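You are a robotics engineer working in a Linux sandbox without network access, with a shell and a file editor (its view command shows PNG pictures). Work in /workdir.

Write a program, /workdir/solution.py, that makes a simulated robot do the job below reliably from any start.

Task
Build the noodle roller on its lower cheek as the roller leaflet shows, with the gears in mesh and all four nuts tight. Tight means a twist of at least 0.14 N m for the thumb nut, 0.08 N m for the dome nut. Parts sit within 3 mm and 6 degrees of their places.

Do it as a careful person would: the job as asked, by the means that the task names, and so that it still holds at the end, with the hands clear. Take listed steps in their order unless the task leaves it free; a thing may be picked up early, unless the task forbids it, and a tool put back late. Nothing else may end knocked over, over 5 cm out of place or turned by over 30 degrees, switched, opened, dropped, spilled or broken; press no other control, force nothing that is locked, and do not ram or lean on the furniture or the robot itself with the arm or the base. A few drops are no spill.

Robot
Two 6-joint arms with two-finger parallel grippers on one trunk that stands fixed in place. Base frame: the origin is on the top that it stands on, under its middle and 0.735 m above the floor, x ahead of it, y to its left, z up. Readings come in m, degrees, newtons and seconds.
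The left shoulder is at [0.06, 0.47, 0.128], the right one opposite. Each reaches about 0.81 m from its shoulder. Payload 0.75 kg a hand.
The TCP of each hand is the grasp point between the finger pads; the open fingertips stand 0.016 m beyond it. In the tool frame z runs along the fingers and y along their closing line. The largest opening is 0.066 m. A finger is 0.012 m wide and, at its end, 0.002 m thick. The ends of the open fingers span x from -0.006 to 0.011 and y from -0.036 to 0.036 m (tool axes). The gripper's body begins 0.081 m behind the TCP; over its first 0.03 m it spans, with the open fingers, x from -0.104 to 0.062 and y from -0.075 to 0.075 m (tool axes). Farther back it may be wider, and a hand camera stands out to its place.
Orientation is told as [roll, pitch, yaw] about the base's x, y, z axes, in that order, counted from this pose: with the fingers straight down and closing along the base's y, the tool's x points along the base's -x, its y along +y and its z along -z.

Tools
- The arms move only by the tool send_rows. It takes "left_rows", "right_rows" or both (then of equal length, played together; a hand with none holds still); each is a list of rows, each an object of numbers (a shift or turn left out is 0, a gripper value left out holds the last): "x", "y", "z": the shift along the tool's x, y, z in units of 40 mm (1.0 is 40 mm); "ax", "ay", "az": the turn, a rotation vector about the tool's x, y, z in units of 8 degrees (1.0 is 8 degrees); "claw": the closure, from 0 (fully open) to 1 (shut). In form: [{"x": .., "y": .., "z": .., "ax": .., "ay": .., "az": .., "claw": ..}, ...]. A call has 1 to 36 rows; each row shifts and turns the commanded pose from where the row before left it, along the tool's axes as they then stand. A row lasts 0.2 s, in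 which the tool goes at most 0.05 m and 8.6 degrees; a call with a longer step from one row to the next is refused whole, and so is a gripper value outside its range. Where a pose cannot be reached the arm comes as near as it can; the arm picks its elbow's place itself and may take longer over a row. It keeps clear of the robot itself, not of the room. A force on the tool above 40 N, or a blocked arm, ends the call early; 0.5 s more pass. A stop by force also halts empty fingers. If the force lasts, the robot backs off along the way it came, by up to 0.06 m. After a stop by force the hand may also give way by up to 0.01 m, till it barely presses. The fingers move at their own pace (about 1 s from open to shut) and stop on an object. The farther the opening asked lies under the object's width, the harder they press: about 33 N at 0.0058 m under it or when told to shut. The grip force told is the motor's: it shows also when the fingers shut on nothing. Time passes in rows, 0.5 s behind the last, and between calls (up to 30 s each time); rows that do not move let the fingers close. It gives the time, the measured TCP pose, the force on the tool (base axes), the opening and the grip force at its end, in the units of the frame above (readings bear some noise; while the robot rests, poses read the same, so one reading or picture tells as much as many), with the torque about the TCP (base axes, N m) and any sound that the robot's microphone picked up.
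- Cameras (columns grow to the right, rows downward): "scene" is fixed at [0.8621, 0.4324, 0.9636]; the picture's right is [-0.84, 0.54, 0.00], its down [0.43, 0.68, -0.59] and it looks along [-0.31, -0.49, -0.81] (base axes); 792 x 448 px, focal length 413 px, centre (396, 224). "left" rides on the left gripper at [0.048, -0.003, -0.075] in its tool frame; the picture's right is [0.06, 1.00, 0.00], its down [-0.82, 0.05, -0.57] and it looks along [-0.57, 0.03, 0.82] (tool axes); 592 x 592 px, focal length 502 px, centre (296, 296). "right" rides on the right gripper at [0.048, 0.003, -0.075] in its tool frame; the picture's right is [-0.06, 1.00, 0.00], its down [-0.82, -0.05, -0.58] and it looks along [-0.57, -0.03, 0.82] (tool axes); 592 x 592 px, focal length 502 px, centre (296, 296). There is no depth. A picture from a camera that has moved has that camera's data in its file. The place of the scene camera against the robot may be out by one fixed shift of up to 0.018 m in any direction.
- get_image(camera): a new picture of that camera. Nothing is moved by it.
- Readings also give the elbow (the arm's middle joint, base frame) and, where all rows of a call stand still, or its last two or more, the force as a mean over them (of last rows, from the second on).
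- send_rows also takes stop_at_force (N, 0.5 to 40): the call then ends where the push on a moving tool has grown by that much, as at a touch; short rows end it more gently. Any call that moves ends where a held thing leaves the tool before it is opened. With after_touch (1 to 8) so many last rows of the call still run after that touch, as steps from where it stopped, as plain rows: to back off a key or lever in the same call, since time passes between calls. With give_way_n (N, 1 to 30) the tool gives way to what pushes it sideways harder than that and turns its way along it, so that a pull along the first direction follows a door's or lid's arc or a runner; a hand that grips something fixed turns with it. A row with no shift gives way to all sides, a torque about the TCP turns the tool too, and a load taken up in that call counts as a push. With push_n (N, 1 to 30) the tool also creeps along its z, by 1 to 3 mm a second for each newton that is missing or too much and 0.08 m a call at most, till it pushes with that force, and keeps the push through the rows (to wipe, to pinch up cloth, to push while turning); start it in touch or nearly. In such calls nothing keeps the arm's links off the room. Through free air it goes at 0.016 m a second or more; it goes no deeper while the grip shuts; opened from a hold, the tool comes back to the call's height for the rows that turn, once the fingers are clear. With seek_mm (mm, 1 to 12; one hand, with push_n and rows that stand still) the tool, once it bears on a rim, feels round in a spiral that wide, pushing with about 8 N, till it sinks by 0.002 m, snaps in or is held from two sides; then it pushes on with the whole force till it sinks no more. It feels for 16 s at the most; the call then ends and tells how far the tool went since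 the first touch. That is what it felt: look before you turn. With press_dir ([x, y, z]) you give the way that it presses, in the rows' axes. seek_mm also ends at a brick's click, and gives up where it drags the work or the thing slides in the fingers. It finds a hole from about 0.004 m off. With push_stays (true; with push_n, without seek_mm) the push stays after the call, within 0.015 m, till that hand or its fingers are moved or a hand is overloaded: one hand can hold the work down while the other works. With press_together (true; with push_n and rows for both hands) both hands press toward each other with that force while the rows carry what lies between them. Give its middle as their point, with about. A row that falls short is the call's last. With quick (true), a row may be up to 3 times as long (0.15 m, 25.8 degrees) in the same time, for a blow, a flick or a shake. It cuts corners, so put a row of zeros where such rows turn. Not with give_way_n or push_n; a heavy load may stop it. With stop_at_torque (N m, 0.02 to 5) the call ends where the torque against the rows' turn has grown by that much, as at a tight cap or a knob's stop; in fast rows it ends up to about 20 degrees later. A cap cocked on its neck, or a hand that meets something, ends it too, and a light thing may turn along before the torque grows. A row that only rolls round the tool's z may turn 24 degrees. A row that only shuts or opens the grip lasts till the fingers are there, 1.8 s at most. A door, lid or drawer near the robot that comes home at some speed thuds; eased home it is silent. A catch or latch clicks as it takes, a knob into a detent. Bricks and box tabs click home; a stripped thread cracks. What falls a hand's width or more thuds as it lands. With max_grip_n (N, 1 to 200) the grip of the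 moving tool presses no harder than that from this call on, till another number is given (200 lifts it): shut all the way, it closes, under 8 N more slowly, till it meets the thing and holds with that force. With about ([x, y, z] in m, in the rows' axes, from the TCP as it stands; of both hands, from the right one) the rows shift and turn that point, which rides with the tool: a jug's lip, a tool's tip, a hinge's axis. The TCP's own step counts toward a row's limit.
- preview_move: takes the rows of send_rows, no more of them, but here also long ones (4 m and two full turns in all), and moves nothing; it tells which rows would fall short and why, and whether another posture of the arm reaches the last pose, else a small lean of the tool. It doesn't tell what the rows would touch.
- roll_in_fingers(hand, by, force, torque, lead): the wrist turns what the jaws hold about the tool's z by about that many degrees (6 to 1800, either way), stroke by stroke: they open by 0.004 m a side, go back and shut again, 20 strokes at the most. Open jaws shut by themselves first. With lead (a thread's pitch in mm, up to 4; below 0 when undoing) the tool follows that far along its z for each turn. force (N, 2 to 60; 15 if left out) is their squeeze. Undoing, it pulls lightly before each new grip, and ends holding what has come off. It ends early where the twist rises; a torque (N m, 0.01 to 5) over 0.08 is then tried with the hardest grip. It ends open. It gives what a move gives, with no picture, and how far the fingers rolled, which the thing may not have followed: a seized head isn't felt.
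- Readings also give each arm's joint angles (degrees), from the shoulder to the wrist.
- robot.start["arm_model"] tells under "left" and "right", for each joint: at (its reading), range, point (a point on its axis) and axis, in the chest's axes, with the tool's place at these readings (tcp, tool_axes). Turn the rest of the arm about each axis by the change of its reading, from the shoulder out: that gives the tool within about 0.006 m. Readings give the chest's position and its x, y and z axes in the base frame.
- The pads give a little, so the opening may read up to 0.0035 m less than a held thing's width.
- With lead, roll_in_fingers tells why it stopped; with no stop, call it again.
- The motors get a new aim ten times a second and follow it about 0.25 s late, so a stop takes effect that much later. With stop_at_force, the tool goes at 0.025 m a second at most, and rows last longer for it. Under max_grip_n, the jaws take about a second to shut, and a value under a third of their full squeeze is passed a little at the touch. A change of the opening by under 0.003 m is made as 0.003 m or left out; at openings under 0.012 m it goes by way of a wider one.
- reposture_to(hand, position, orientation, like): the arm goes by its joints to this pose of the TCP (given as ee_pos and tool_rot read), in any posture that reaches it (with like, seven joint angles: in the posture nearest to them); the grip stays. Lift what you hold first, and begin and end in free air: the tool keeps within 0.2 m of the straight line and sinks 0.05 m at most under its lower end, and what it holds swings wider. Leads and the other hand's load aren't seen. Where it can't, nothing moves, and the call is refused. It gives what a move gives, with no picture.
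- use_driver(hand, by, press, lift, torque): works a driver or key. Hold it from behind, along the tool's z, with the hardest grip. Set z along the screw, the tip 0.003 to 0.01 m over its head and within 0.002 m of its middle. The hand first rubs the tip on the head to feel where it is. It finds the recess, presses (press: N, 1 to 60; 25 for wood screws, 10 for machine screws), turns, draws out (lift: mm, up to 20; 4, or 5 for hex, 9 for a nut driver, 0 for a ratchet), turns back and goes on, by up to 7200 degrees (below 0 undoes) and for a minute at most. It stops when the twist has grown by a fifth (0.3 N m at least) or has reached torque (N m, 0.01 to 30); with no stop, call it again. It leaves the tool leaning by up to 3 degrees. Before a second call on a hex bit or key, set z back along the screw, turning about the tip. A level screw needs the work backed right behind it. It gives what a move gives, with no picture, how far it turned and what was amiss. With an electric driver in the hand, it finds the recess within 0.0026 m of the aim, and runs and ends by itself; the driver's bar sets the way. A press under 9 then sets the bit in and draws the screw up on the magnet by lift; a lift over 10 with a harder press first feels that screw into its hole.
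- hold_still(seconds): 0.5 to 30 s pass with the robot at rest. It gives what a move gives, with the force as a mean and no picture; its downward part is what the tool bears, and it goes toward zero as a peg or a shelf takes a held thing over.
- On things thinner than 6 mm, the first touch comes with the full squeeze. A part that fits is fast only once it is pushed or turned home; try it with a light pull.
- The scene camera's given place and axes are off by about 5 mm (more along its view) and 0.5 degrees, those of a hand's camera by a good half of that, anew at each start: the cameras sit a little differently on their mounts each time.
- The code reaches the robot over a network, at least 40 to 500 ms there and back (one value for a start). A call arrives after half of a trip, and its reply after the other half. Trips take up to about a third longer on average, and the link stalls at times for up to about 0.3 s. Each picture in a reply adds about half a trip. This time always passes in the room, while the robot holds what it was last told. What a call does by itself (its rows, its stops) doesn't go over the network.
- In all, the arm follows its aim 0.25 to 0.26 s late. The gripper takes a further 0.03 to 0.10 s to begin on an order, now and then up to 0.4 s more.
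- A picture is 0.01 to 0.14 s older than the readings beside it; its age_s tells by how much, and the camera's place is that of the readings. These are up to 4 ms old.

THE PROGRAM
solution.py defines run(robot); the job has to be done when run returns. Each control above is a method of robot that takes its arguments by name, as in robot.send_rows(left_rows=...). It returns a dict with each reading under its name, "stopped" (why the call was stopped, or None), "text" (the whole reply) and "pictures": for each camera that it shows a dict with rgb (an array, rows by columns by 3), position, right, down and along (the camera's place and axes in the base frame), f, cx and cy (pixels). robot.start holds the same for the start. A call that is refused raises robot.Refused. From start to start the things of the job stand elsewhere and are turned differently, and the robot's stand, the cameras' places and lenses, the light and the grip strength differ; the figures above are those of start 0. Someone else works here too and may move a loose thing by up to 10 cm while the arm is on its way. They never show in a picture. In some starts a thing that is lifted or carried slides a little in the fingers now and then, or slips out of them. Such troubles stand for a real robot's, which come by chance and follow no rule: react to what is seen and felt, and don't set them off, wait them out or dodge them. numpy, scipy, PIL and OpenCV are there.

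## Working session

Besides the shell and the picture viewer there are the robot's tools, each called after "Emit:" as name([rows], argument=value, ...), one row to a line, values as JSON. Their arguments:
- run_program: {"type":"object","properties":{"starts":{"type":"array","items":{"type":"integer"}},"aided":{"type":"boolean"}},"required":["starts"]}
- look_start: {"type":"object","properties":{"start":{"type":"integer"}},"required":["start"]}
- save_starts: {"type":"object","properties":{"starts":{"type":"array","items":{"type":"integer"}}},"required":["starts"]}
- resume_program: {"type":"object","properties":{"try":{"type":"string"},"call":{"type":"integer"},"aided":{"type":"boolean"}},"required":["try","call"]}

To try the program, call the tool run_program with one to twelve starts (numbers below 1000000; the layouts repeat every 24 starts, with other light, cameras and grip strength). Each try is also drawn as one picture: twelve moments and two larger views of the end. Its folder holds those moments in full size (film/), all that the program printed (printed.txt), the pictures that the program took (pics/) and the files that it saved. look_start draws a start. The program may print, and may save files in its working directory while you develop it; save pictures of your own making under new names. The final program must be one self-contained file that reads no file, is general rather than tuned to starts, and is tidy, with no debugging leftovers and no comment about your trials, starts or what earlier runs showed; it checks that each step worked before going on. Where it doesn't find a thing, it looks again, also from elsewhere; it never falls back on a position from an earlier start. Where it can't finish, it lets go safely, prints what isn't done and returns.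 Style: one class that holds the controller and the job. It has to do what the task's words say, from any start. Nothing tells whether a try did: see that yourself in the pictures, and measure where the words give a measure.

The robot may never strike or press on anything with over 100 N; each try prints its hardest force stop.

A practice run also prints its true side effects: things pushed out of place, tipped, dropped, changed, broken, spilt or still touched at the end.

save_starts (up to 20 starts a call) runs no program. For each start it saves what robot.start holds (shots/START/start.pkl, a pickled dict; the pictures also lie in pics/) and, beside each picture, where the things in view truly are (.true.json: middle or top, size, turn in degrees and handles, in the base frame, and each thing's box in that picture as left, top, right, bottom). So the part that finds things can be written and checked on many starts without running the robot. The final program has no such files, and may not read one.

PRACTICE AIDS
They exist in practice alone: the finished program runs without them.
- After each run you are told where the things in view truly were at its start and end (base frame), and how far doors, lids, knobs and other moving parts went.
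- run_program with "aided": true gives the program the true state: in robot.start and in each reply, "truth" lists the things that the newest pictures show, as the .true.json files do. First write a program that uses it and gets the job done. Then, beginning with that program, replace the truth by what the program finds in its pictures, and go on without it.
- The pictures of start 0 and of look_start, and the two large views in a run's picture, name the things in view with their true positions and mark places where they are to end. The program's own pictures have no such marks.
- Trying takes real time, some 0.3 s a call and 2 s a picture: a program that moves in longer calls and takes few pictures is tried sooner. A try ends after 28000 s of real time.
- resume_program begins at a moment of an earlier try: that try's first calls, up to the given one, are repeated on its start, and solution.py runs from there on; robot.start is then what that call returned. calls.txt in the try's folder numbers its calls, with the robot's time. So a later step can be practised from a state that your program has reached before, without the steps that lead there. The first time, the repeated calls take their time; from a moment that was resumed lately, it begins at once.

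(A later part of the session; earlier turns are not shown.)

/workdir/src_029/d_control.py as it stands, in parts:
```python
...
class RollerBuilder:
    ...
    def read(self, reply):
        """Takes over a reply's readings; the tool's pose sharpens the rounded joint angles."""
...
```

Emit:
run_program(starts=[116,117,118,119,120,121,122,123,124,125,126,127])

```text
start 116: the program ran to its end; ended at 1767 s after 1037 calls; force stops 0; side effects: none; picture: runs/029_start116/film.png
truly, at the start (base frame, m): bush middle [0.571, 0.027, 0.02], turned 20.0 degrees; bush middle [0.521, -0.121, 0.02], turned 164.0 degrees; bush middle [0.554, -0.184, 0.02], turned -168.0 degrees; upper cheek middle [0.514, 0.309, 0.031], turned 88.0 degrees; bush middle [0.686, 0.167, 0.02], turned 48.0 degrees; spacer sleeve middle [0.406, -0.143, 0.062], turned 88.0 degrees; short roller middle [0.498, -0.246, 0.081], turned 88.0 degrees; spacer sleeve middle [0.402, -0.263, 0.062], turned 88.0 degrees; gear middle [0.682, 0.05, 0.017], turned -167.0 degrees; long roller middle [0.5, -0.166, 0.094], turned 88.0 degrees; gear middle [0.385, 0.078, 0.017], turned -50.0 degrees; spacer sleeve middle [0.404, -0.203, 0.062], turned 88.0 degrees; crank middle [0.7, 0.343, 0.031], turned -86.0 degrees; thumb nut middle [0.557, 0.17, 0.02], turned 158.0 degrees; thumb nut middle [0.41, 0.342, 0.02], turned -66.0 degrees; thumb nut middle [0.414, 0.185, 0.02], turned 63.0 degrees
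truly, at the end (base frame, m): bush middle [0.447, 0.061, 0.13], turned 172.0 degrees; upper cheek middle [0.477, 0.045, 0.126], turned 88.0 degrees; spacer sleeve middle [0.449, 0.11, 0.071], turned 75.0 degrees; short roller middle [0.446, 0.031, 0.082], turned 98.0 degrees; spacer sleeve middle [0.504, 0.044, 0.071], turned 86.0 degrees; gear middle [0.447, 0.06, 0.144], turned 177.0 degrees; long roller middle [0.447, 0.061, 0.095], turned 86.0 degrees; gear middle [0.446, 0.031, 0.144], turned -78.0 degrees; spacer sleeve middle [0.444, -0.018, 0.071], turned 77.0 degrees; crank middle [0.42, 0.06, 0.171], turned -180.0 degrees; thumb nut middle [0.504, 0.043, 0.138], turned 21.0 degrees; thumb nut middle [0.443, -0.018, 0.138], turned 70.0 degrees; thumb nut middle [0.449, 0.11, 0.138], turned -82.0 degrees; dome nut middle [0.447, 0.061, 0.173], turned 69.0 degrees

start 117: the program ran to its end; ended at 3092 s after 1594 calls; force stops 0; side effects: none; picture: runs/029_start117/film.png
truly, at the start (base frame, m): bush middle [0.527, -0.196, 0.02], turned -90.0 degrees; bush middle [0.358, -0.372, 0.02], turned -72.0 degrees; bush middle [0.637, 0.065, 0.02], turned -92.0 degrees; upper cheek middle [0.52, 0.242, 0.031], turned 86.0 degrees; bush middle [0.503, -0.382, 0.02], turned 38.0 degrees; spacer sleeve middle [0.391, -0.205, 0.062], turned 86.0 degrees; short roller middle [0.478, -0.311, 0.081], turned 86.0 degrees; spacer sleeve middle [0.382, -0.324, 0.062], turned 86.0 degrees; gear middle [0.631, 0.166, 0.017], turned 94.0 degrees; long roller middle [0.484, -0.232, 0.094], turned 86.0 degrees; gear middle [0.642, -0.097, 0.017], turned -160.0 degrees; spacer sleeve middle [0.386, -0.265, 0.062], turned 86.0 degrees;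 crank middle [0.576, -0.022, 0.031], turned 45.0 degrees; thumb nut middle [0.53, 0.368, 0.011], turned -159.0 degrees; thumb nut middle [0.392, 0.101, 0.02], turned 31.0 degrees; thumb nut middle [0.438, 0.331, 0.02], turned 81.0 degrees
truly, at the end (base frame, m): bush middle [0.439, -0.032, 0.021], turned -50.0 degrees; bush middle [0.441, -0.003, 0.021], turned -58.0 degrees; bush middle [0.441, -0.003, 0.13], turned -114.0 degrees; upper cheek middle [0.471, -0.02, 0.126], turned 86.0 degrees; bush middle [0.439, -0.032, 0.13], turned 79.0 degrees; spacer sleeve middle [0.498, -0.022, 0.071], turned 59.0 degrees; short roller middle [0.439, -0.032, 0.082], turned 100.0 degrees; spacer sleeve middle [0.435, -0.082, 0.071], turned 106.0 degrees; gear middle [0.441, -0.003, 0.144], turned 86.0 degrees; long roller middle [0.441, -0.003, 0.095], turned 81.0 degrees; gear middle [0.439, -0.032, 0.144], turned -167.0 degrees; spacer sleeve middle [0.445, 0.046, 0.071], turned 138.0 degrees; crank middle [0.414, -0.001, 0.171], turned 176.0 degrees; thumb nut middle [0.436, -0.082, 0.138], turned -52.0 degrees; thumb nut middle [0.499, -0.022, 0.138], turned -75.0 degrees; thumb nut middle [0.446, 0.046, 0.138], turned -66.0 degrees

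start 118: the program ran to its end; ended at 515 s after 314 calls; force stops 0; side effects: none; picture: runs/029_start118/film.png
truly, at the start (base frame, m): bush middle [0.48, -0.304, 0.02], turned -112.0 degrees; bush middle [0.583, 0.069, 0.02], turned -118.0 degrees; bush middle [0.578, -0.196, 0.02], turned 153.0 degrees; upper cheek middle [0.484, 0.307, 0.031], turned 87.0 degrees; bush middle [0.371, -0.084, 0.02], turned 168.0 degrees; spacer sleeve middle [0.365, -0.143, 0.062], turned 87.0 degrees; short roller middle [0.455, -0.247, 0.081], turned 87.0 degrees; spacer sleeve middle [0.359, -0.262, 0.062], turned 87.0 degrees; gear middle [0.668, 0.045, 0.013], turned -21.0 degrees; long roller middle [0.459, -0.167, 0.094], turned 87.0 degrees; gear middle [0.539, -0.042, 0.017], turned 96.0 degrees; spacer sleeve middle [0.362, -0.203, 0.062], turned 87.0 degrees; crank middle [0.612, 0.244, 0.031], turned -60.0 degrees; thumb nut middle [0.442, 0.192, 0.02], turned 81.0 degrees; thumb nut middle [0.644, 0.425, 0.011], turned 26.0 degrees; thumb nut middle [0.34, 0.425, 0.013], turned 84.0 degrees
truly, at the end (base frame, m): bush middle [0.48, -0.304, 0.02], turned -112.0 degrees; bush middle [0.411, 0.06, 0.021], turned -137.0 degrees; bush middle [0.578, -0.196, 0.02], turned 153.0 degrees; upper cheek middle [0.484, 0.306, 0.031], turned 87.0 degrees; bush middle [0.409, 0.031, 0.021], turned 167.0 degrees; spacer sleeve middle [0.365, -0.143, 0.062], turned 90.0 degrees; short roller middle [0.409, 0.031, 0.082], turned 99.0 degrees; spacer sleeve middle [0.359, -0.263, 0.062], turned 87.0 degrees; gear middle [0.669, 0.044, 0.013], turned -20.0 degrees; long roller middle [0.392, -0.179, 0.032], turned 57.0 degrees; gear middle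 [0.539, -0.043, 0.017], turned 96.0 degrees; spacer sleeve middle [0.362, -0.203, 0.062], turned 87.0 degrees; crank middle [0.612, 0.243, 0.031], turned -60.0 degrees; thumb nut middle [0.442, 0.191, 0.02], turned 81.0 degrees; thumb nut middle [0.644, 0.424, 0.01], turned 28.0 degrees; thumb nut middle [0.34, 0.425, 0.013], turned 81.0 degrees
Trying again: the long roller is not seen in the fingers.
Trying again: the right hand has come down on something.
Trying again: the long roller does not enter its rack.
Trying again: the long roller does not enter its rack.
Trying again: the right hand has come down on something.
Stopped: the right hand has come down on something. Not done: long roller, sleeve, sleeve, sleeve, upper cheek, bush, bush, thumb nut, thumb nut, thumb nut, gear, gear, crank, dome nut, setting the crank's direction.

start 119: the program ran to its end; ended at 2253 s after 1261 calls; force stops 0; side effects: none; picture: runs/029_start119/film.png
truly, at the start (base frame, m): bush middle [0.525, -0.269, 0.02], turned 6.0 degrees; bush middle [0.505, -0.151, 0.02], turned -138.0 degrees; bush middle [0.678, -0.192, 0.008], turned -95.0 degrees; upper cheek middle [0.528, 0.248, 0.031], turned 83.0 degrees; bush middle [0.587, 0.032, 0.02], turned 7.0 degrees; spacer sleeve middle [0.378, -0.192, 0.062], turned 83.0 degrees; short roller middle [0.46, -0.303, 0.081], turned 83.0 degrees; spacer sleeve middle [0.363, -0.312, 0.062], turned 83.0 degrees; gear middle [0.721, 0.163, 0.012], turned -42.0 degrees; long roller middle [0.47, -0.224, 0.094], turned 83.0 degrees; gear middle [0.683, -0.079, 0.015], turned -51.0 degrees; spacer sleeve middle [0.371, -0.252, 0.062], turned 83.0 degrees; crank middle [0.688, 0.059, 0.024], turned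 127.0 degrees; thumb nut middle [0.576, -0.031, 0.02], turned -71.0 degrees; thumb nut middle [0.658, 0.271, 0.02], turned 103.0 degrees; thumb nut middle [0.459, 0.383, 0.012], turned 106.0 degrees
truly, at the end (base frame, m): bush middle [0.438, 0.006, 0.13], turned -133.0 degrees; upper cheek middle [0.467, -0.013, 0.126], turned 82.0 degrees; bush middle [0.434, -0.024, 0.13], turned -23.0 degrees; spacer sleeve middle [0.494, -0.017, 0.071], turned 54.0 degrees; short roller middle [0.434, -0.023, 0.082], turned 98.0 degrees; spacer sleeve middle [0.445, 0.055, 0.071], turned 132.0 degrees; gear middle [0.434, -0.024, 0.144], turned -79.0 degrees; long roller middle [0.437, 0.006, 0.095], turned 81.0 degrees; gear middle [0.437, 0.006, 0.144], turned 78.0 degrees; spacer sleeve middle [0.428, -0.072, 0.071], turned 102.0 degrees; crank middle [0.41, 0.008, 0.171], turned 175.0 degrees; thumb nut middle [0.428, -0.073, 0.138], turned 164.0 degrees; thumb nut middle [0.494, -0.017, 0.138], turned -69.0 degrees; thumb nut middle [0.445, 0.054, 0.138], turned -113.0 degrees; dome nut middle [0.437, 0.006, 0.173], turned -2.0 degrees

start 120: the program ran to its end; ended at 2359 s after 1245 calls; force stops 0; side effects: none; picture: runs/029_start120/film.png
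truly, at the start (base frame, m): bush middle [0.582, -0.193, 0.02], turned 154.0 degrees; bush middle [0.643, -0.155, 0.02], turned -138.0 degrees; bush middle [0.727, -0.382, 0.012], turned 131.0 degrees; upper cheek middle [0.545, 0.202, 0.031], turned 88.0 degrees; bush middle [0.639, 0.008, 0.02], turned -106.0 degrees; spacer sleeve middle [0.437, -0.25, 0.062], turned 88.0 degrees; short roller middle [0.529, -0.353, 0.081], turned 88.0 degrees; spacer sleeve middle [0.434, -0.37, 0.062], turned 88.0 degrees; gear middle [0.73, 0.175, 0.017], turned 102.0 degrees; long roller middle [0.532, -0.273, 0.094], turned 88.0 degrees; gear middle [0.609, 0.293, 0.017], turned -169.0 degrees; spacer sleeve middle [0.436, -0.31, 0.062], turned 88.0 degrees; crank middle [0.509, 0.338, 0.009], turned -170.0 degrees; thumb nut middle [0.475, 0.061, 0.02], turned -30.0 degrees; thumb nut middle [0.394, 0.186, 0.012], turned 18.0 degrees; thumb nut middle [0.415, 0.306, 0.02], turned 55.0 degrees
truly, at the end (base frame, m): upper cheek middle [0.509, -0.061, 0.126], turned 88.0 degrees; spacer sleeve middle [0.476, -0.125, 0.071], turned 99.0 degrees; short roller middle [0.477, -0.076, 0.082], turned 100.0 degrees; spacer sleeve middle [0.479, 0.003, 0.071], turned 157.0 degrees; gear middle [0.478, -0.046, 0.144], turned 86.0 degrees; long roller middle [0.478, -0.046, 0.095], turned 84.0 degrees; gear middle [0.477, -0.076, 0.144], turned -167.0 degrees; spacer sleeve middle [0.536, -0.062, 0.071], turned 69.0 degrees; crank middle [0.45, -0.045, 0.172], turned 178.0 degrees; thumb nut middle [0.479, 0.003, 0.138], turned -157.0 degrees; thumb nut middle [0.536, -0.062, 0.138], turned 5.0 degrees; thumb nut middle [0.476, -0.125, 0.138], turned -178.0 degrees; dome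 nut middle [0.478, -0.046, 0.173], turned -62.0 degrees

start 121: the program ran to its end; ended at 3001 s after 1957 calls; force stops 0; side effects: none; picture: runs/029_start121/film.png
truly, at the start (base frame, m): bush middle [0.52, -0.375, 0.02], turned 162.0 degrees; bush middle [0.738, -0.352, 0.012], turned 85.0 degrees; bush middle [0.625, -0.357, 0.02], turned -108.0 degrees; upper cheek middle [0.552, 0.24, 0.031], turned 89.0 degrees; bush middle [0.513, -0.161, 0.02], turned -13.0 degrees; spacer sleeve middle [0.447, -0.213, 0.062], turned 89.0 degrees; short roller middle [0.54, -0.315, 0.081], turned 89.0 degrees; spacer sleeve middle [0.445, -0.333, 0.062], turned 89.0 degrees; gear middle [0.676, -0.049, 0.017], turned 55.0 degrees; long roller middle [0.542, -0.235, 0.094], turned 89.0 degrees; gear middle [0.476, 0.121, 0.017], turned -93.0 degrees; spacer sleeve middle [0.446, -0.273, 0.062], turned 89.0 degrees; crank middle [0.722, 0.19, 0.031], turned -91.0 degrees; thumb nut middle [0.655, 0.076, 0.02], turned 114.0 degrees; thumb nut middle [0.591, 0.115, 0.02], turned -179.0 degrees; thumb nut middle [0.634, 0.397, 0.008], turned 67.0 degrees
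truly, at the end (base frame, m): bush middle [0.485, -0.039, 0.021], turned 178.0 degrees; bush middle [0.487, -0.009, 0.13], turned 180.0 degrees; bush middle [0.487, -0.009, 0.021], turned -132.0 degrees; upper cheek middle [0.517, -0.025, 0.126], turned 88.0 degrees; bush middle [0.486, -0.039, 0.13], turned -33.0 degrees; spacer sleeve middle [0.488, 0.04, 0.072], turned 167.0 degrees; short roller middle [0.486, -0.039, 0.082], turned 103.0 degrees; spacer sleeve middle [0.543, -0.027, 0.071], turned 78.0 degrees; gear middle [0.675, -0.049, 0.017], turned 55.0 degrees; long roller middle [0.487, -0.009, 0.095], turned 92.0 degrees; spacer sleeve middle [0.482, -0.088, 0.072], turned 131.0 degrees; crank middle [0.722, 0.19, 0.031], turned -91.0 degrees; thumb nut middle [0.655, 0.076, 0.02], turned 114.0 degrees; thumb nut middle [0.544, -0.027, 0.138], turned -47.0 degrees; thumb nut middle [0.634, 0.397, 0.008], turned 67.0 degrees; dome nut middle [0.426, -0.089, 0.021], turned -178.0 degrees
Trying again: the thumb nut does not come tight.
Trying again: the thumb nut does not come tight.
Trying again: the thumb nut does not come tight.
Trying again: the right hand has come down on something.
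Trying again: the right hand has come down on something.
Stopped: the right hand has come down on something. Not done: thumb nut, thumb nut, thumb nut, gear, gear, crank, dome nut, setting the crank's direction.

start 122: the program ran to its end; ended at 2726 s after 1397 calls; force stops 0; side effects: none; picture: runs/029_start122/film.png
truly, at the start (base frame, m): bush middle [0.524, -0.142, 0.02], turned 125.0 degrees; bush middle [0.525, -0.422, 0.013], turned -178.0 degrees; bush middle [0.655, 0.046, 0.02], turned 76.0 degrees; upper cheek middle [0.54, 0.236, 0.031], turned 92.0 degrees; bush middle [0.736, -0.293, 0.02], turned 22.0 degrees; spacer sleeve middle [0.461, -0.222, 0.062], turned 92.0 degrees; short roller middle [0.559, -0.319, 0.081], turned 92.0 degrees; spacer sleeve middle [0.465, -0.342, 0.062], turned 92.0 degrees; gear middle [0.622, -0.152, 0.017], turned -80.0 degrees; long roller middle [0.556, -0.239, 0.094], turned 92.0 degrees; gear middle [0.462, 0.213, 0.017], turned -168.0 degrees; spacer sleeve middle [0.463, -0.282, 0.062], turned 92.0 degrees; crank middle [0.716, 0.159, 0.031], turned -132.0 degrees; thumb nut middle [0.465, 0.114, 0.02], turned -3.0 degrees; thumb nut middle [0.525, 0.398, 0.008], turned -87.0 degrees; thumb nut middle [0.477, 0.36, 0.014], turned 174.0 degrees
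truly, at the end (base frame, m): bush middle [0.489, -0.044, 0.13], turned 141.0 degrees; bush middle [0.486, -0.015, 0.13], turned 75.0 degrees; bush middle [0.487, -0.015, 0.021], turned 37.0 degrees; upper cheek middle [0.518, -0.028, 0.126], turned 92.0 degrees; bush middle [0.488, -0.045, 0.021], turned 42.0 degrees; spacer sleeve middle [0.49, -0.094, 0.071], turned 105.0 degrees; short roller middle [0.489, -0.044, 0.082], turned 126.0 degrees; spacer sleeve middle [0.485, 0.034, 0.071], turned 170.0 degrees; gear middle [0.489, -0.044, 0.144], turned -59.0 degrees; long roller middle [0.486, -0.015, 0.095], turned 87.0 degrees; gear middle [0.486, -0.015, 0.144], turned -89.0 degrees; spacer sleeve middle [0.545, -0.028, 0.071], turned 67.0 degrees; crank middle [0.458, -0.016, 0.171], turned -179.0 degrees; thumb nut middle [0.485, 0.033, 0.138], turned -126.0 degrees; thumb nut middle [0.49, -0.094, 0.138], turned -56.0 degrees; thumb nut middle [0.546, -0.028, 0.138], turned -75.0 degrees

start 123: the program ran to its end; ended at 2527 s after 1457 calls; force stops 0; side effects: none; picture: runs/029_start123/film.png
truly, at the start (base frame, m): bush middle [0.419, -0.179, 0.02], turned -102.0 degrees; bush middle [0.614, -0.303, 0.02], turned -14.0 degrees; bush middle [0.616, -0.053, 0.02], turned -95.0 degrees; upper cheek middle [0.479, 0.222, 0.031], turned 91.0 degrees; bush middle [0.481, -0.163, 0.02], turned -162.0 degrees; spacer sleeve middle [0.389, -0.234, 0.062], turned 91.0 degrees; short roller middle [0.485, -0.333, 0.081], turned 91.0 degrees; spacer sleeve middle [0.391, -0.354, 0.062], turned 91.0 degrees; gear middle [0.589, -0.113, 0.017], turned 52.0 degrees; long roller middle [0.484, -0.253, 0.094], turned 91.0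 degrees; gear middle [0.355, 0.335, 0.017], turned -114.0 degrees; spacer sleeve middle [0.39, -0.294, 0.062], turned 91.0 degrees; crank middle [0.677, 0.093, 0.016], turned 52.0 degrees; thumb nut middle [0.558, 0.338, 0.02], turned -120.0 degrees; thumb nut middle [0.659, 0.203, 0.02], turned -73.0 degrees; thumb nut middle [0.356, 0.035, 0.02], turned -9.0 degrees
truly, at the end (base frame, m): bush middle [0.423, -0.03, 0.021], turned -94.0 degrees; bush middle [0.423, -0.059, 0.021], turned -65.0 degrees; bush middle [0.423, -0.03, 0.13], turned -76.0 degrees; upper cheek middle [0.454, -0.044, 0.126], turned 91.0 degrees; bush middle [0.423, -0.059, 0.13], turned -142.0 degrees; spacer sleeve middle [0.481, -0.044, 0.071], turned 62.0 degrees; short roller middle [0.423, -0.059, 0.082], turned 106.0 degrees; spacer sleeve middle [0.424, -0.109, 0.071], turned 121.0 degrees; gear middle [0.423, -0.059, 0.144], turned 21.0 degrees; long roller middle [0.423, -0.03, 0.095], turned 87.0 degrees; gear middle [0.422, -0.029, 0.144], turned -94.0 degrees; spacer sleeve middle [0.422, 0.019, 0.071], turned 150.0 degrees; crank middle [0.395, -0.03, 0.171], turned -180.0 degrees; thumb nut middle [0.422, 0.019, 0.138], turned 86.0 degrees; thumb nut middle [0.424, -0.109, 0.138], turned 145.0 degrees; thumb nut middle [0.481, -0.044, 0.138], turned -113.0 degrees
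Trying again: the dome nut does not enter.
Trying again: the left hand has come down on something.

start 124: the program ran to its end; ended at 2267 s after 1188 calls; force stops 0; side effects: none; picture: runs/029_start124/film.png
truly, at the start (base frame, m): bush middle [0.325, -0.375, 0.008], turned 8.0 degrees; bush middle [0.349, -0.098, 0.02], turned 83.0 degrees; bush middle [0.629, -0.19, 0.02], turned 21.0 degrees; upper cheek middle [0.49, 0.302, 0.031], turned 86.0 degrees; bush middle [0.399, -0.257, 0.02], turned 85.0 degrees; spacer sleeve middle [0.366, -0.146, 0.062], turned 86.0 degrees; short roller middle [0.455, -0.252, 0.081], turned 86.0 degrees; spacer sleeve middle [0.359, -0.266, 0.062], turned 86.0 degrees; gear middle [0.625, 0.036, 0.017], turned 93.0 degrees; long roller middle [0.46, -0.172, 0.094], turned 86.0 degrees; gear middle [0.686, 0.352, 0.015], turned -105.0 degrees; spacer sleeve middle [0.363, -0.206, 0.062], turned 86.0 degrees; crank middle [0.652, 0.254, 0.031], turned 171.0 degrees; thumb nut middle [0.338, 0.295, 0.01], turned -51.0 degrees; thumb nut middle [0.55, 0.081, 0.02], turned 173.0 degrees; thumb nut middle [0.355, 0.372, 0.02], turned -167.0 degrees
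truly, at the end (base frame, m): bush middle [0.415, 0.057, 0.13], turned 7.0 degrees; bush middle [0.413, 0.027, 0.13], turned 47.0 degrees; upper cheek middle [0.445, 0.04, 0.126], turned 87.0 degrees; bush middle [0.413, 0.027, 0.021], turned 69.0 degrees; spacer sleeve middle [0.472, 0.037, 0.071], turned 83.0 degrees; short roller middle [0.413, 0.027, 0.082], turned 92.0 degrees; spacer sleeve middle [0.41, -0.023, 0.071], turned 104.0 degrees; gear middle [0.415, 0.056, 0.144], turned 83.0 degrees; long roller middle [0.415, 0.056, 0.095], turned 85.0 degrees; gear middle [0.412, 0.027, 0.144], turned -83.0 degrees; spacer sleeve middle [0.418, 0.105, 0.071], turned 76.0 degrees; crank middle [0.388, 0.057, 0.172], turned 179.0 degrees; thumb nut middle [0.472, 0.038, 0.138], turned -68.0 degrees; thumb nut middle [0.41, -0.023, 0.138], turned 43.0 degrees; thumb nut middle [0.418, 0.105, 0.138], turned 41.0 degrees; dome nut middle [0.415, 0.056, 0.173], turned 32.0 degrees
Trying again: the gear is not where it was.

start 125: the program ran to its end; ended at 1798 s after 1037 calls; force stops 0; side effects: none; picture: runs/029_start125/film.png
truly, at the start (base frame, m): bush middle [0.702, -0.258, 0.008], turned -18.0 degrees; bush middle [0.535, -0.411, 0.011], turned 58.0 degrees; bush middle [0.621, -0.393, 0.02], turned -91.0 degrees; upper cheek middle [0.466, 0.242, 0.031], turned 91.0 degrees; bush middle [0.488, -0.413, 0.009], turned -62.0 degrees; spacer sleeve middle [0.376, -0.214, 0.062], turned 91.0 degrees; short roller middle [0.472, -0.313, 0.081], turned 91.0 degrees; spacer sleeve middle [0.378, -0.334, 0.062], turned 91.0 degrees; gear middle [0.517, 0.12, 0.017], turned -66.0 degrees; long roller middle [0.471, -0.233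, 0.094], turned 91.0 degrees; gear middle [0.652, 0.118, 0.017], turned 111.0 degrees; spacer sleeve middle [0.377, -0.274, 0.062], turned 91.0 degrees; crank middle [0.548, -0.069, 0.031], turned -101.0 degrees; thumb nut middle [0.63, -0.02, 0.02], turned 122.0 degrees; thumb nut middle [0.63, 0.186, 0.02], turned 153.0 degrees; thumb nut middle [0.598, 0.349, 0.02], turned -119.0 degrees
truly, at the end (base frame, m): bush middle [0.409, -0.009, 0.13], turned 102.0 degrees; bush middle [0.409, -0.038, 0.021], turned 166.0 degrees; bush middle [0.409, -0.009, 0.021], turned -46.0 degrees; upper cheek middle [0.441, -0.023, 0.126], turned 91.0 degrees; bush middle [0.41, -0.038, 0.13], turned 65.0 degrees; spacer sleeve middle [0.467, -0.023, 0.071], turned 61.0 degrees; short roller middle [0.409, -0.038, 0.082], turned 105.0 degrees; spacer sleeve middle [0.41, -0.087, 0.071], turned 113.0 degrees; gear middle [0.409, -0.038, 0.144], turned -70.0 degrees; long roller middle [0.409, -0.008, 0.095], turned 84.0 degrees; gear middle [0.409, -0.008, 0.144], turned 87.0 degrees; spacer sleeve middle [0.408, 0.041, 0.071], turned 153.0 degrees; crank middle [0.381, -0.008, 0.171], turned 179.0 degrees; thumb nut middle [0.41, -0.087, 0.138], turned 44.0 degrees; thumb nut middle [0.467, -0.022, 0.138], turned -11.0 degrees; thumb nut middle [0.408, 0.041, 0.138], turned 77.0 degrees
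Trying again: the long roller is not seen in the fingers.
Trying again: the long roller does not enter its rack.

start 126: the program ran to its end; ended at 2130 s after 1185 calls; force stops 0; side effects: none; picture: runs/029_start126/film.png
truly, at the start (base frame, m): bush middle [0.634, -0.219, 0.02], turned 134.0 degrees; bush middle [0.548, -0.207, 0.02], turned 83.0 degrees; bush middle [0.679, -0.291, 0.02], turned -41.0 degrees; upper cheek middle [0.447, 0.24, 0.031], turned 95.0 degrees; bush middle [0.317, -0.294, 0.008], turned 22.0 degrees; spacer sleeve middle [0.39, -0.221, 0.062], turned 95.0 degrees; short roller middle [0.493, -0.313, 0.081], turned 95.0 degrees; spacer sleeve middle [0.4, -0.341, 0.062], turned 95.0 degrees; gear middle [0.6, -0.028, 0.017], turned -165.0 degrees; long roller middle [0.486, -0.233, 0.094], turned 95.0 degrees; gear middle [0.642, 0.133, 0.017], turned 71.0 degrees; spacer sleeve middle [0.395, -0.281, 0.062], turned 95.0 degrees; crank middle [0.485, 0.106, 0.031], turned 19.0 degrees; thumb nut middle [0.405, 0.111, 0.02], turned -175.0 degrees; thumb nut middle [0.356, -0.039, 0.02], turned -159.0 degrees; thumb nut middle [0.344, 0.322, 0.02], turned -168.0 degrees
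truly, at the end (base frame, m): bush middle [0.408, -0.014, 0.021], turned 153.0 degrees; bush middle [0.409, -0.043, 0.13], turned 100.0 degrees; bush middle [0.41, -0.044, 0.021], turned -30.0 degrees; upper cheek middle [0.44, -0.026, 0.126], turned 94.0 degrees; bush middle [0.407, -0.014, 0.13], turned -174.0 degrees; spacer sleeve middle [0.413, -0.092, 0.071], turned 102.0 degrees; short roller middle [0.41, -0.044, 0.082], turned 103.0 degrees; spacer sleeve middle [0.405, 0.035, 0.071], turned 155.0 degrees; gear middle [0.408, -0.014, 0.144], turned -175.0 degrees; long roller middle [0.407, -0.014, 0.095], turned 95.0 degrees; gear middle [0.409, -0.044, 0.144], turned 14.0 degrees; spacer sleeve middle [0.467, -0.025, 0.071], turned 96.0 degrees; crank middle [0.381, -0.018, 0.172], turned -173.0 degrees; thumb nut middle [0.467, -0.025, 0.138], turned 86.0 degrees; thumb nut middle [0.413, -0.093, 0.138], turned 39.0 degrees; thumb nut middle [0.405, 0.035, 0.138], turned 53.0 degrees
Trying again: the left arm reported: stopped in row 5 (left hand): the held thing left the tool; the commanded pose is now the measured one.

start 127: the program ran to its end; ended at 2142 s after 1145 calls; force stops 0; side effects: none; picture: runs/029_start127/film.png
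truly, at the start (base frame, m): bush middle [0.63, -0.309, 0.02], turned -72.0 degrees; bush middle [0.337, -0.323, 0.011], turned -75.0 degrees; bush middle [0.564, -0.08, 0.02], turned 163.0 degrees; upper cheek middle [0.447, 0.29, 0.031], turned 94.0 degrees; bush middle [0.422, 0.144, 0.02], turned 93.0 degrees; spacer sleeve middle [0.382, -0.171, 0.062], turned 94.0 degrees; short roller middle [0.483, -0.264, 0.081], turned 94.0 degrees; spacer sleeve middle [0.39, -0.29, 0.062], turned 94.0 degrees; gear middle [0.296, 0.373, 0.015], turned 63.0 degrees; long roller middle [0.478, -0.184, 0.094], turned 94.0 degrees; gear middle [0.585, 0.01, 0.017], turned -107.0 degrees; spacer sleeve middle [0.386, -0.23, 0.062], turned 94.0 degrees; crank middle [0.601, 0.272, 0.031], turned 88.0 degrees; thumb nut middle [0.345, 0.263, 0.02], turned 52.0 degrees; thumb nut middle [0.595, 0.364, 0.02], turned 150.0 degrees; thumb nut middle [0.329, 0.201, 0.02], turned 10.0 degrees
truly, at the end (base frame, m): bush middle [0.404, 0.036, 0.13], turned -177.0 degrees; bush middle [0.404, 0.006, 0.13], turned 175.0 degrees; upper cheek middle [0.435, 0.022, 0.126], turned 92.0 degrees; spacer sleeve middle [0.462, 0.023, 0.071], turned 64.0 degrees; short roller middle [0.404, 0.006, 0.082], turned 65.0 degrees; gear middle [0.404, 0.035, 0.144], turned -179.0 degrees; long roller middle [0.404, 0.035, 0.095], turned 93.0 degrees; gear middle [0.404, 0.006, 0.144], turned -110.0 degrees; spacer sleeve middle [0.406, -0.044, 0.071], turned 113.0 degrees; crank middle [0.377, 0.033, 0.172], turned -175.0 degrees; thumb nut middle [0.407, -0.044, 0.138], turned -61.0 degrees; thumb nut middle [0.462, 0.023, 0.138], turned -17.0 degrees; thumb nut middle [0.401, 0.084, 0.138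], turned -117.0 degrees; dome nut middle [0.404, 0.036, 0.174], turned -30.0 degrees
Trying again: the short roller does not go home.
Trying again: the gear is not where it was.
```

```bash
cd /workdir
for d in runs/029_*; do echo $d $(stat -c %y $d/film.png | cut -c12-19) $(ls $d/pics 2>/dev/null | wc -l); done; du -sh runs/029_start118; ls runs/029_start118/pics | sed -n '1,6p;100,170p' | tr '\n' ' '; sed -n '160,200p' runs/029_start118/calls.txt | tr '\n' ';'; cat runs/029_start118/pics/$(ls runs/029_start118/pics | grep json | sed -n 50p)
```

```text
runs/029_start116 00:00:00 400
runs/029_start117 00:00:00 524
runs/029_start118 00:00:00 122
runs/029_start119 00:00:00 504
runs/029_start120 00:00:00 448
runs/029_start121 00:00:00 372
runs/029_start122 00:00:00 524
runs/029_start123 00:00:00 480
runs/029_start124 00:00:00 440
runs/029_start125 00:00:00 398
runs/029_start126 00:00:00 444
runs/029_start127 00:00:00 500
34M	runs/029_start118
000_left.json 000_left.png 000_right.json 000_right.png 000_scene.json 000_scene.png 198_left.png 204_right.json 204_right.png 211_right.json 211_right.png 214_right.json 214_right.png 220_right.json 220_right.png 267_right.json 267_right.png 319_right.json 319_right.png 326_right.json 326_right.png 332_right.json 332_right.png 346_right.json 346_right.png 349_right.json 349_right.png 352_right.json 352_right.png 160 241.8 s get_image;161 241.9 s get_image;162 244.5 s send_rows;163 245.9 s send_rows;164 247.1 s send_rows;165 250.3 s send_rows;166 251.5 s send_rows;167 252.3 s send_rows;168 253.6 s send_rows;169 255.6 s send_rows;170 255.7 s get_image;171 255.8 s get_image;172 260.1 s send_rows;173 268.1 s send_rows;174 270.2 s send_rows;175 271.0 s send_rows;176 271.1 s get_image;177 272.3 s send_rows;178 273.1 s send_rows;179 273.9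 s send_rows;180 275.1 s send_rows;181 276.6 s send_rows;182 276.7 s get_image;183 277.7 s send_rows;184 280.1 s send_rows;185 280.2 s get_image;186 282.2 s send_rows;187 283.9 s send_rows;188 285.5 s send_rows;189 286.3 s send_rows;190 288.0 s send_rows;191 288.1 s get_image;192 289.9 s send_rows;193 291.2 s send_rows;194 292.6 s send_rows;195 294.0 s send_rows;196 295.4 s send_rows;197 296.8 s send_rows;198 298.2 s send_rows;199 299.6 s send_rows;200 301.0 s send_rows;{"position": [0.2526, 0.2582, 0.231], "right": [0.71, 0.6935, -0.1229], "down": [0.3124, -0.1538, 0.9374], "along": [0.6312, -0.7039, -0.3258], "f": 502.5, "cx": 296.0, "cy": 296.0, "age_s": 0.116}
```

View /workdir/runs/029_start118/film.png

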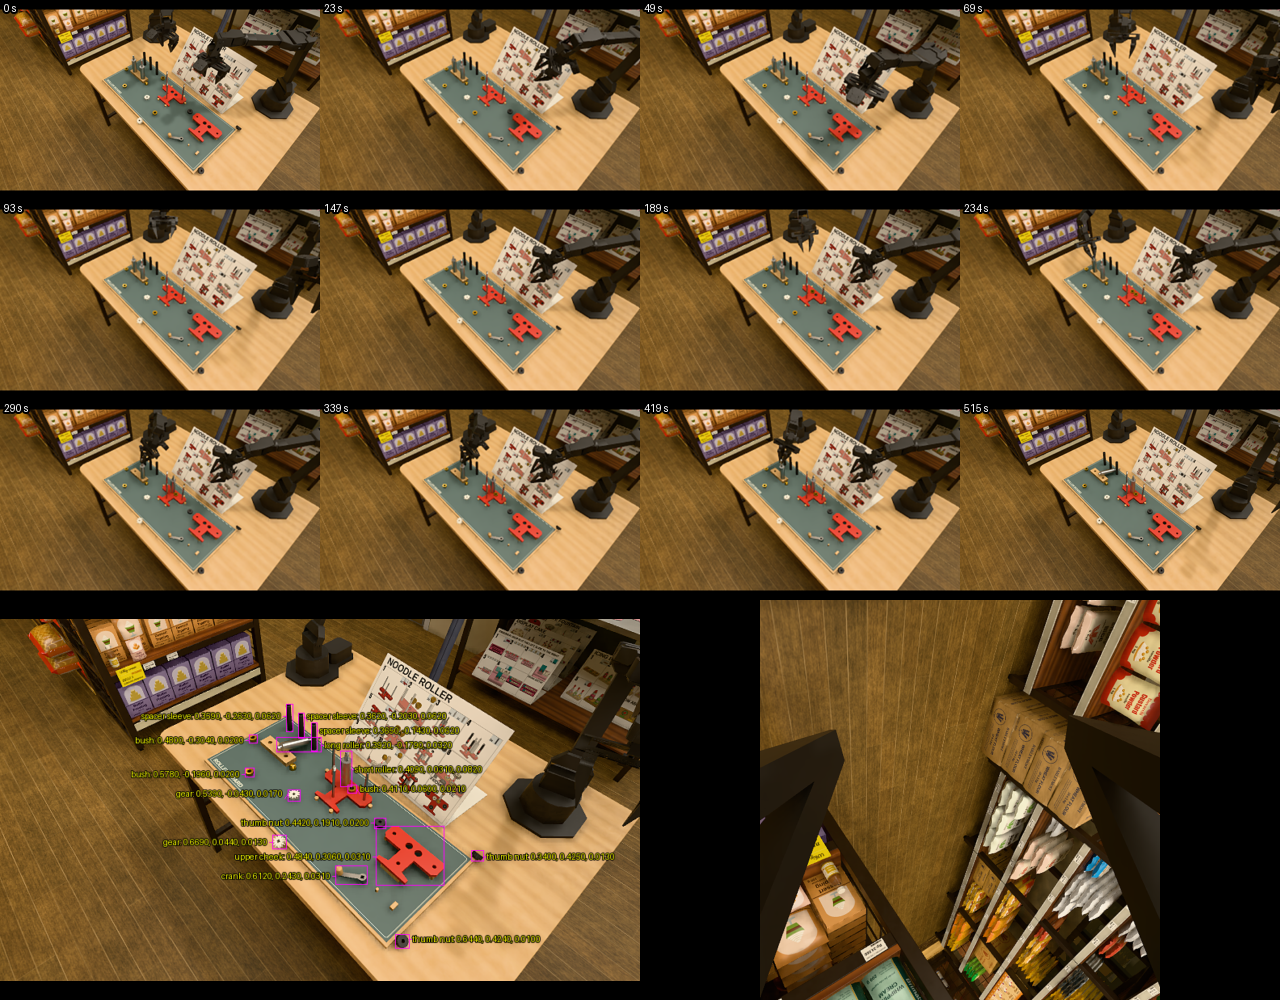

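```bash
cd /workdir; ls runs/029_start118/pics | wc -l; cat > tmp/m.py <<'E'
import sys,cv2,numpy as np,glob,os
S=int(os.environ.get('S',380));cols=int(sys.argv[1]);ims=[]
for a in sys.argv[2:]:
    if ':' in a: run,a=a.split(':')
    f=glob.glob(f'/workdir/runs/029_start{run}/pics/{a}_*.png')[0];im=cv2.resize(cv2.imread(f),(S,S),interpolation=cv2.INTER_AREA);im=(255*(im/255)**.8).astype(np.uint8)
    cv2.putText(im,f'{run}:{a}',(2,14),0,.5,(0,255,255),1);ims.append(im)
while len(ims)%cols: ims.append(ims[0]*0)
cv2.imwrite('/workdir/tmp/a.jpg',np.vstack([np.hstack(ims[i:i+cols]) for i in range(0,len(ims),cols)]))
E
ls runs/029_start125/pics | grep png | sort -n | sed -n '48,68p' | tr '\n' ' '; echo; ls runs/029_start127/pics | grep png | sort -n | sed -n '44,72p' | tr '\n' ' '; python3 tmp/m.py 4 118:204 211 214 220 267 319 326 332
```

```text
122
181_left.png 193_right.png 194_left.png 200_right.png 205_right.png 208_right.png 241_right.png 259_right.png 262_right.png 265_right.png 271_right.png 278_right.png 282_right.png 283_left.png 290_right.png 291_left.png 297_right.png 304_right.png 307_right.png 308_left.png 323_right.png 
167_left.png 171_right.png 181_right.png 185_right.png 186_left.png 188_right.png 189_left.png 209_right.png 210_left.png 215_left.png 218_left.png 222_left.png 225_left.png 228_left.png 232_left.png 238_right.png 247_right.png 252_right.png 253_left.png 260_right.png 261_left.png 265_right.png 272_right.png 275_right.png 276_left.png 286_right.png 287_left.png 292_right.png 299_right.png 
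```

View /workdir/tmp/a.jpg

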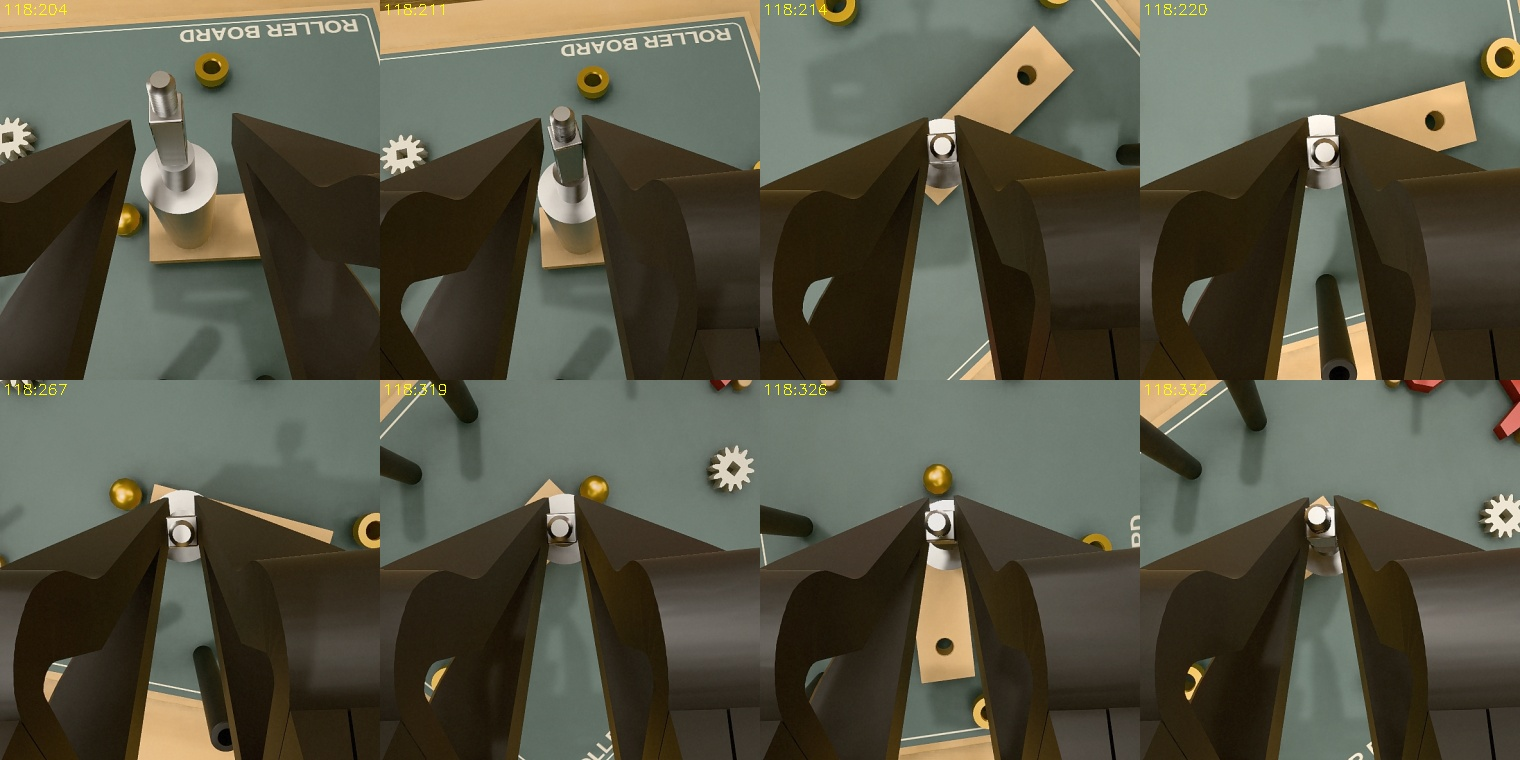

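```bash
cd /workdir && python3 - <<'E'
import glob,re,collections
R=collections.defaultdict(list)
for f in sorted(glob.glob('runs/02[234678]_*/log.txt')):
    L=open(f).read().split('\n')
    for i,l in enumerate(L):
        m=re.match(r'\[\d+ \d+s\] pick (.*?) (left|right) L(-?\d+).* ([\d.]+)$',l)
        if m:
            g=re.match(r'\[\d+ \d+s\] grip .*\] ([\d.]+) ',L[i+1])
            if g: R[m[1]].append((float(g[1]),int(m[3]),f[5:-8].replace('_start','_')))
for k,v in R.items(): v.sort();print(k,len(v),'median',v[len(v)//2][0],v[:7])
E
S=380 python3 tmp/m.py 4 125:200 205 208 241 271 278 127:171 181
```

```text
bush 239 median 0.86 [(0.65, -35, '024_43'), (0.68, 42, '026_77'), (0.69, -57, '026_73'), (0.69, 45, '022_4'), (0.7, 48, '027_91'), (0.71, 45, '024_43'), (0.72, -24, '022_0')]
short roller 61 median 0.78 [(0.64, 24, '024_45'), (0.66, 24, '022_0'), (0.69, 24, '023_31'), (0.69, 30, '027_100'), (0.7, 30, '026_73'), (0.7, 33, '026_89'), (0.71, 11, '024_54')]
long roller 55 median 0.74 [(0.61, 45, '026_75'), (0.62, 42, '024_46'), (0.67, 42, '026_79'), (0.67, 48, '023_42'), (0.67, 48, '027_93'), (0.69, 48, '022_6'), (0.69, 48, '023_27')]
sleeve 171 median 0.79 [(0.56, 45, '027_91'), (0.58, 9, '023_42'), (0.65, 45, '027_98'), (0.65, 51, '027_92'), (0.68, 9, '027_106'), (0.68, 45, '022_8'), (0.68, 56, '024_44')]
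upper cheek 54 median 0.79 [(0.72, 36, '023_42'), (0.75, -27, '022_6'), (0.75, -21, '023_35'), (0.75, -21, '024_44'), (0.76, -41, '024_50'), (0.76, -32, '024_45'), (0.76, -12, '026_89')]
thumb nut 162 median 0.69 [(0.46, 9, '027_92'), (0.47, 9, '026_88'), (0.49, -27, '023_39'), (0.5, 48, '027_94'), (0.51, 21, '026_89'), (0.52, 51, '022_22'), (0.54, 21, '026_87')]
gear 97 median 0.89 [(0.64, -59, '026_73'), (0.69, -66, '027_95'), (0.78, -57, '026_79'), (0.79, -41, '026_75'), (0.79, -14, '024_58'), (0.8, -66, '024_47'), (0.8, -57, '024_52')]
crank 65 median 0.69 [(0.41, -32, '024_54'), (0.42, -32, '026_84'), (0.49, -44, '024_47'), (0.5, -32, '022_13'), (0.5, -32, '023_36'), (0.5, -32, '027_109'), (0.52, -44, '024_48')]
dome nut 44 median 0.76 [(0.34, 132, '024_54'), (0.58, -50, '023_38'), (0.59, -39, '022_2'), (0.62, -35, '026_89'), (0.63, -50, '024_56'), (0.63, -44, '024_47'), (0.64, -50, '026_86')]
```

View /workdir/tmp/a.jpg

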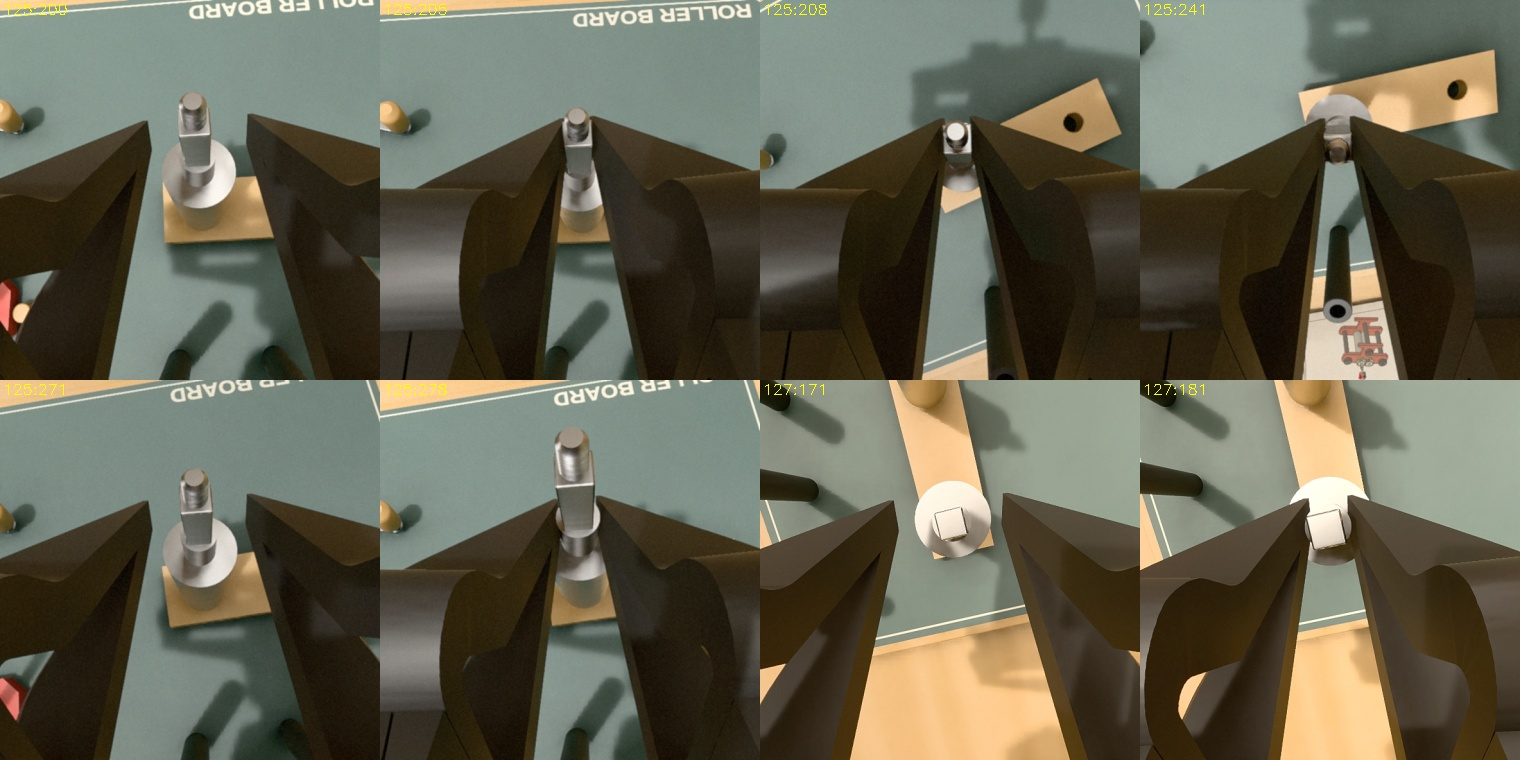

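```bash
cd /workdir; ls; ls runs | tail -15; wc -l src/*.py; cmp solution.py tmp/solution_029.py && echo same
```

```text
__pycache__
dev
exp
lay
pics
runs
shots
solution.py
src
src_023
src_024
src_025
src_026
src_027
src_029
src_ctx10
src_ctx11
src_ctx12
src_ctx3
src_ctx4
src_ctx5
src_ctx6
src_ctx7
src_ctx8
src_ctx9
start0
tmp
028_start113
028_start114
028_start115
029_start116
029_start117
029_start118
029_start119
029_start120
029_start121
029_start122
029_start123
029_start124
029_start125
029_start126
029_start127
   286 src/a_geometry.py
   227 src/b_shapes.py
   609 src/c_vision.py
   435 src/d_control.py
   100 src/e_finding.py
   232 src/f_planning.py
   333 src/g_handling.py
   212 src/h_nuts.py
   114 src/i_job.py
  2548 total
same
```

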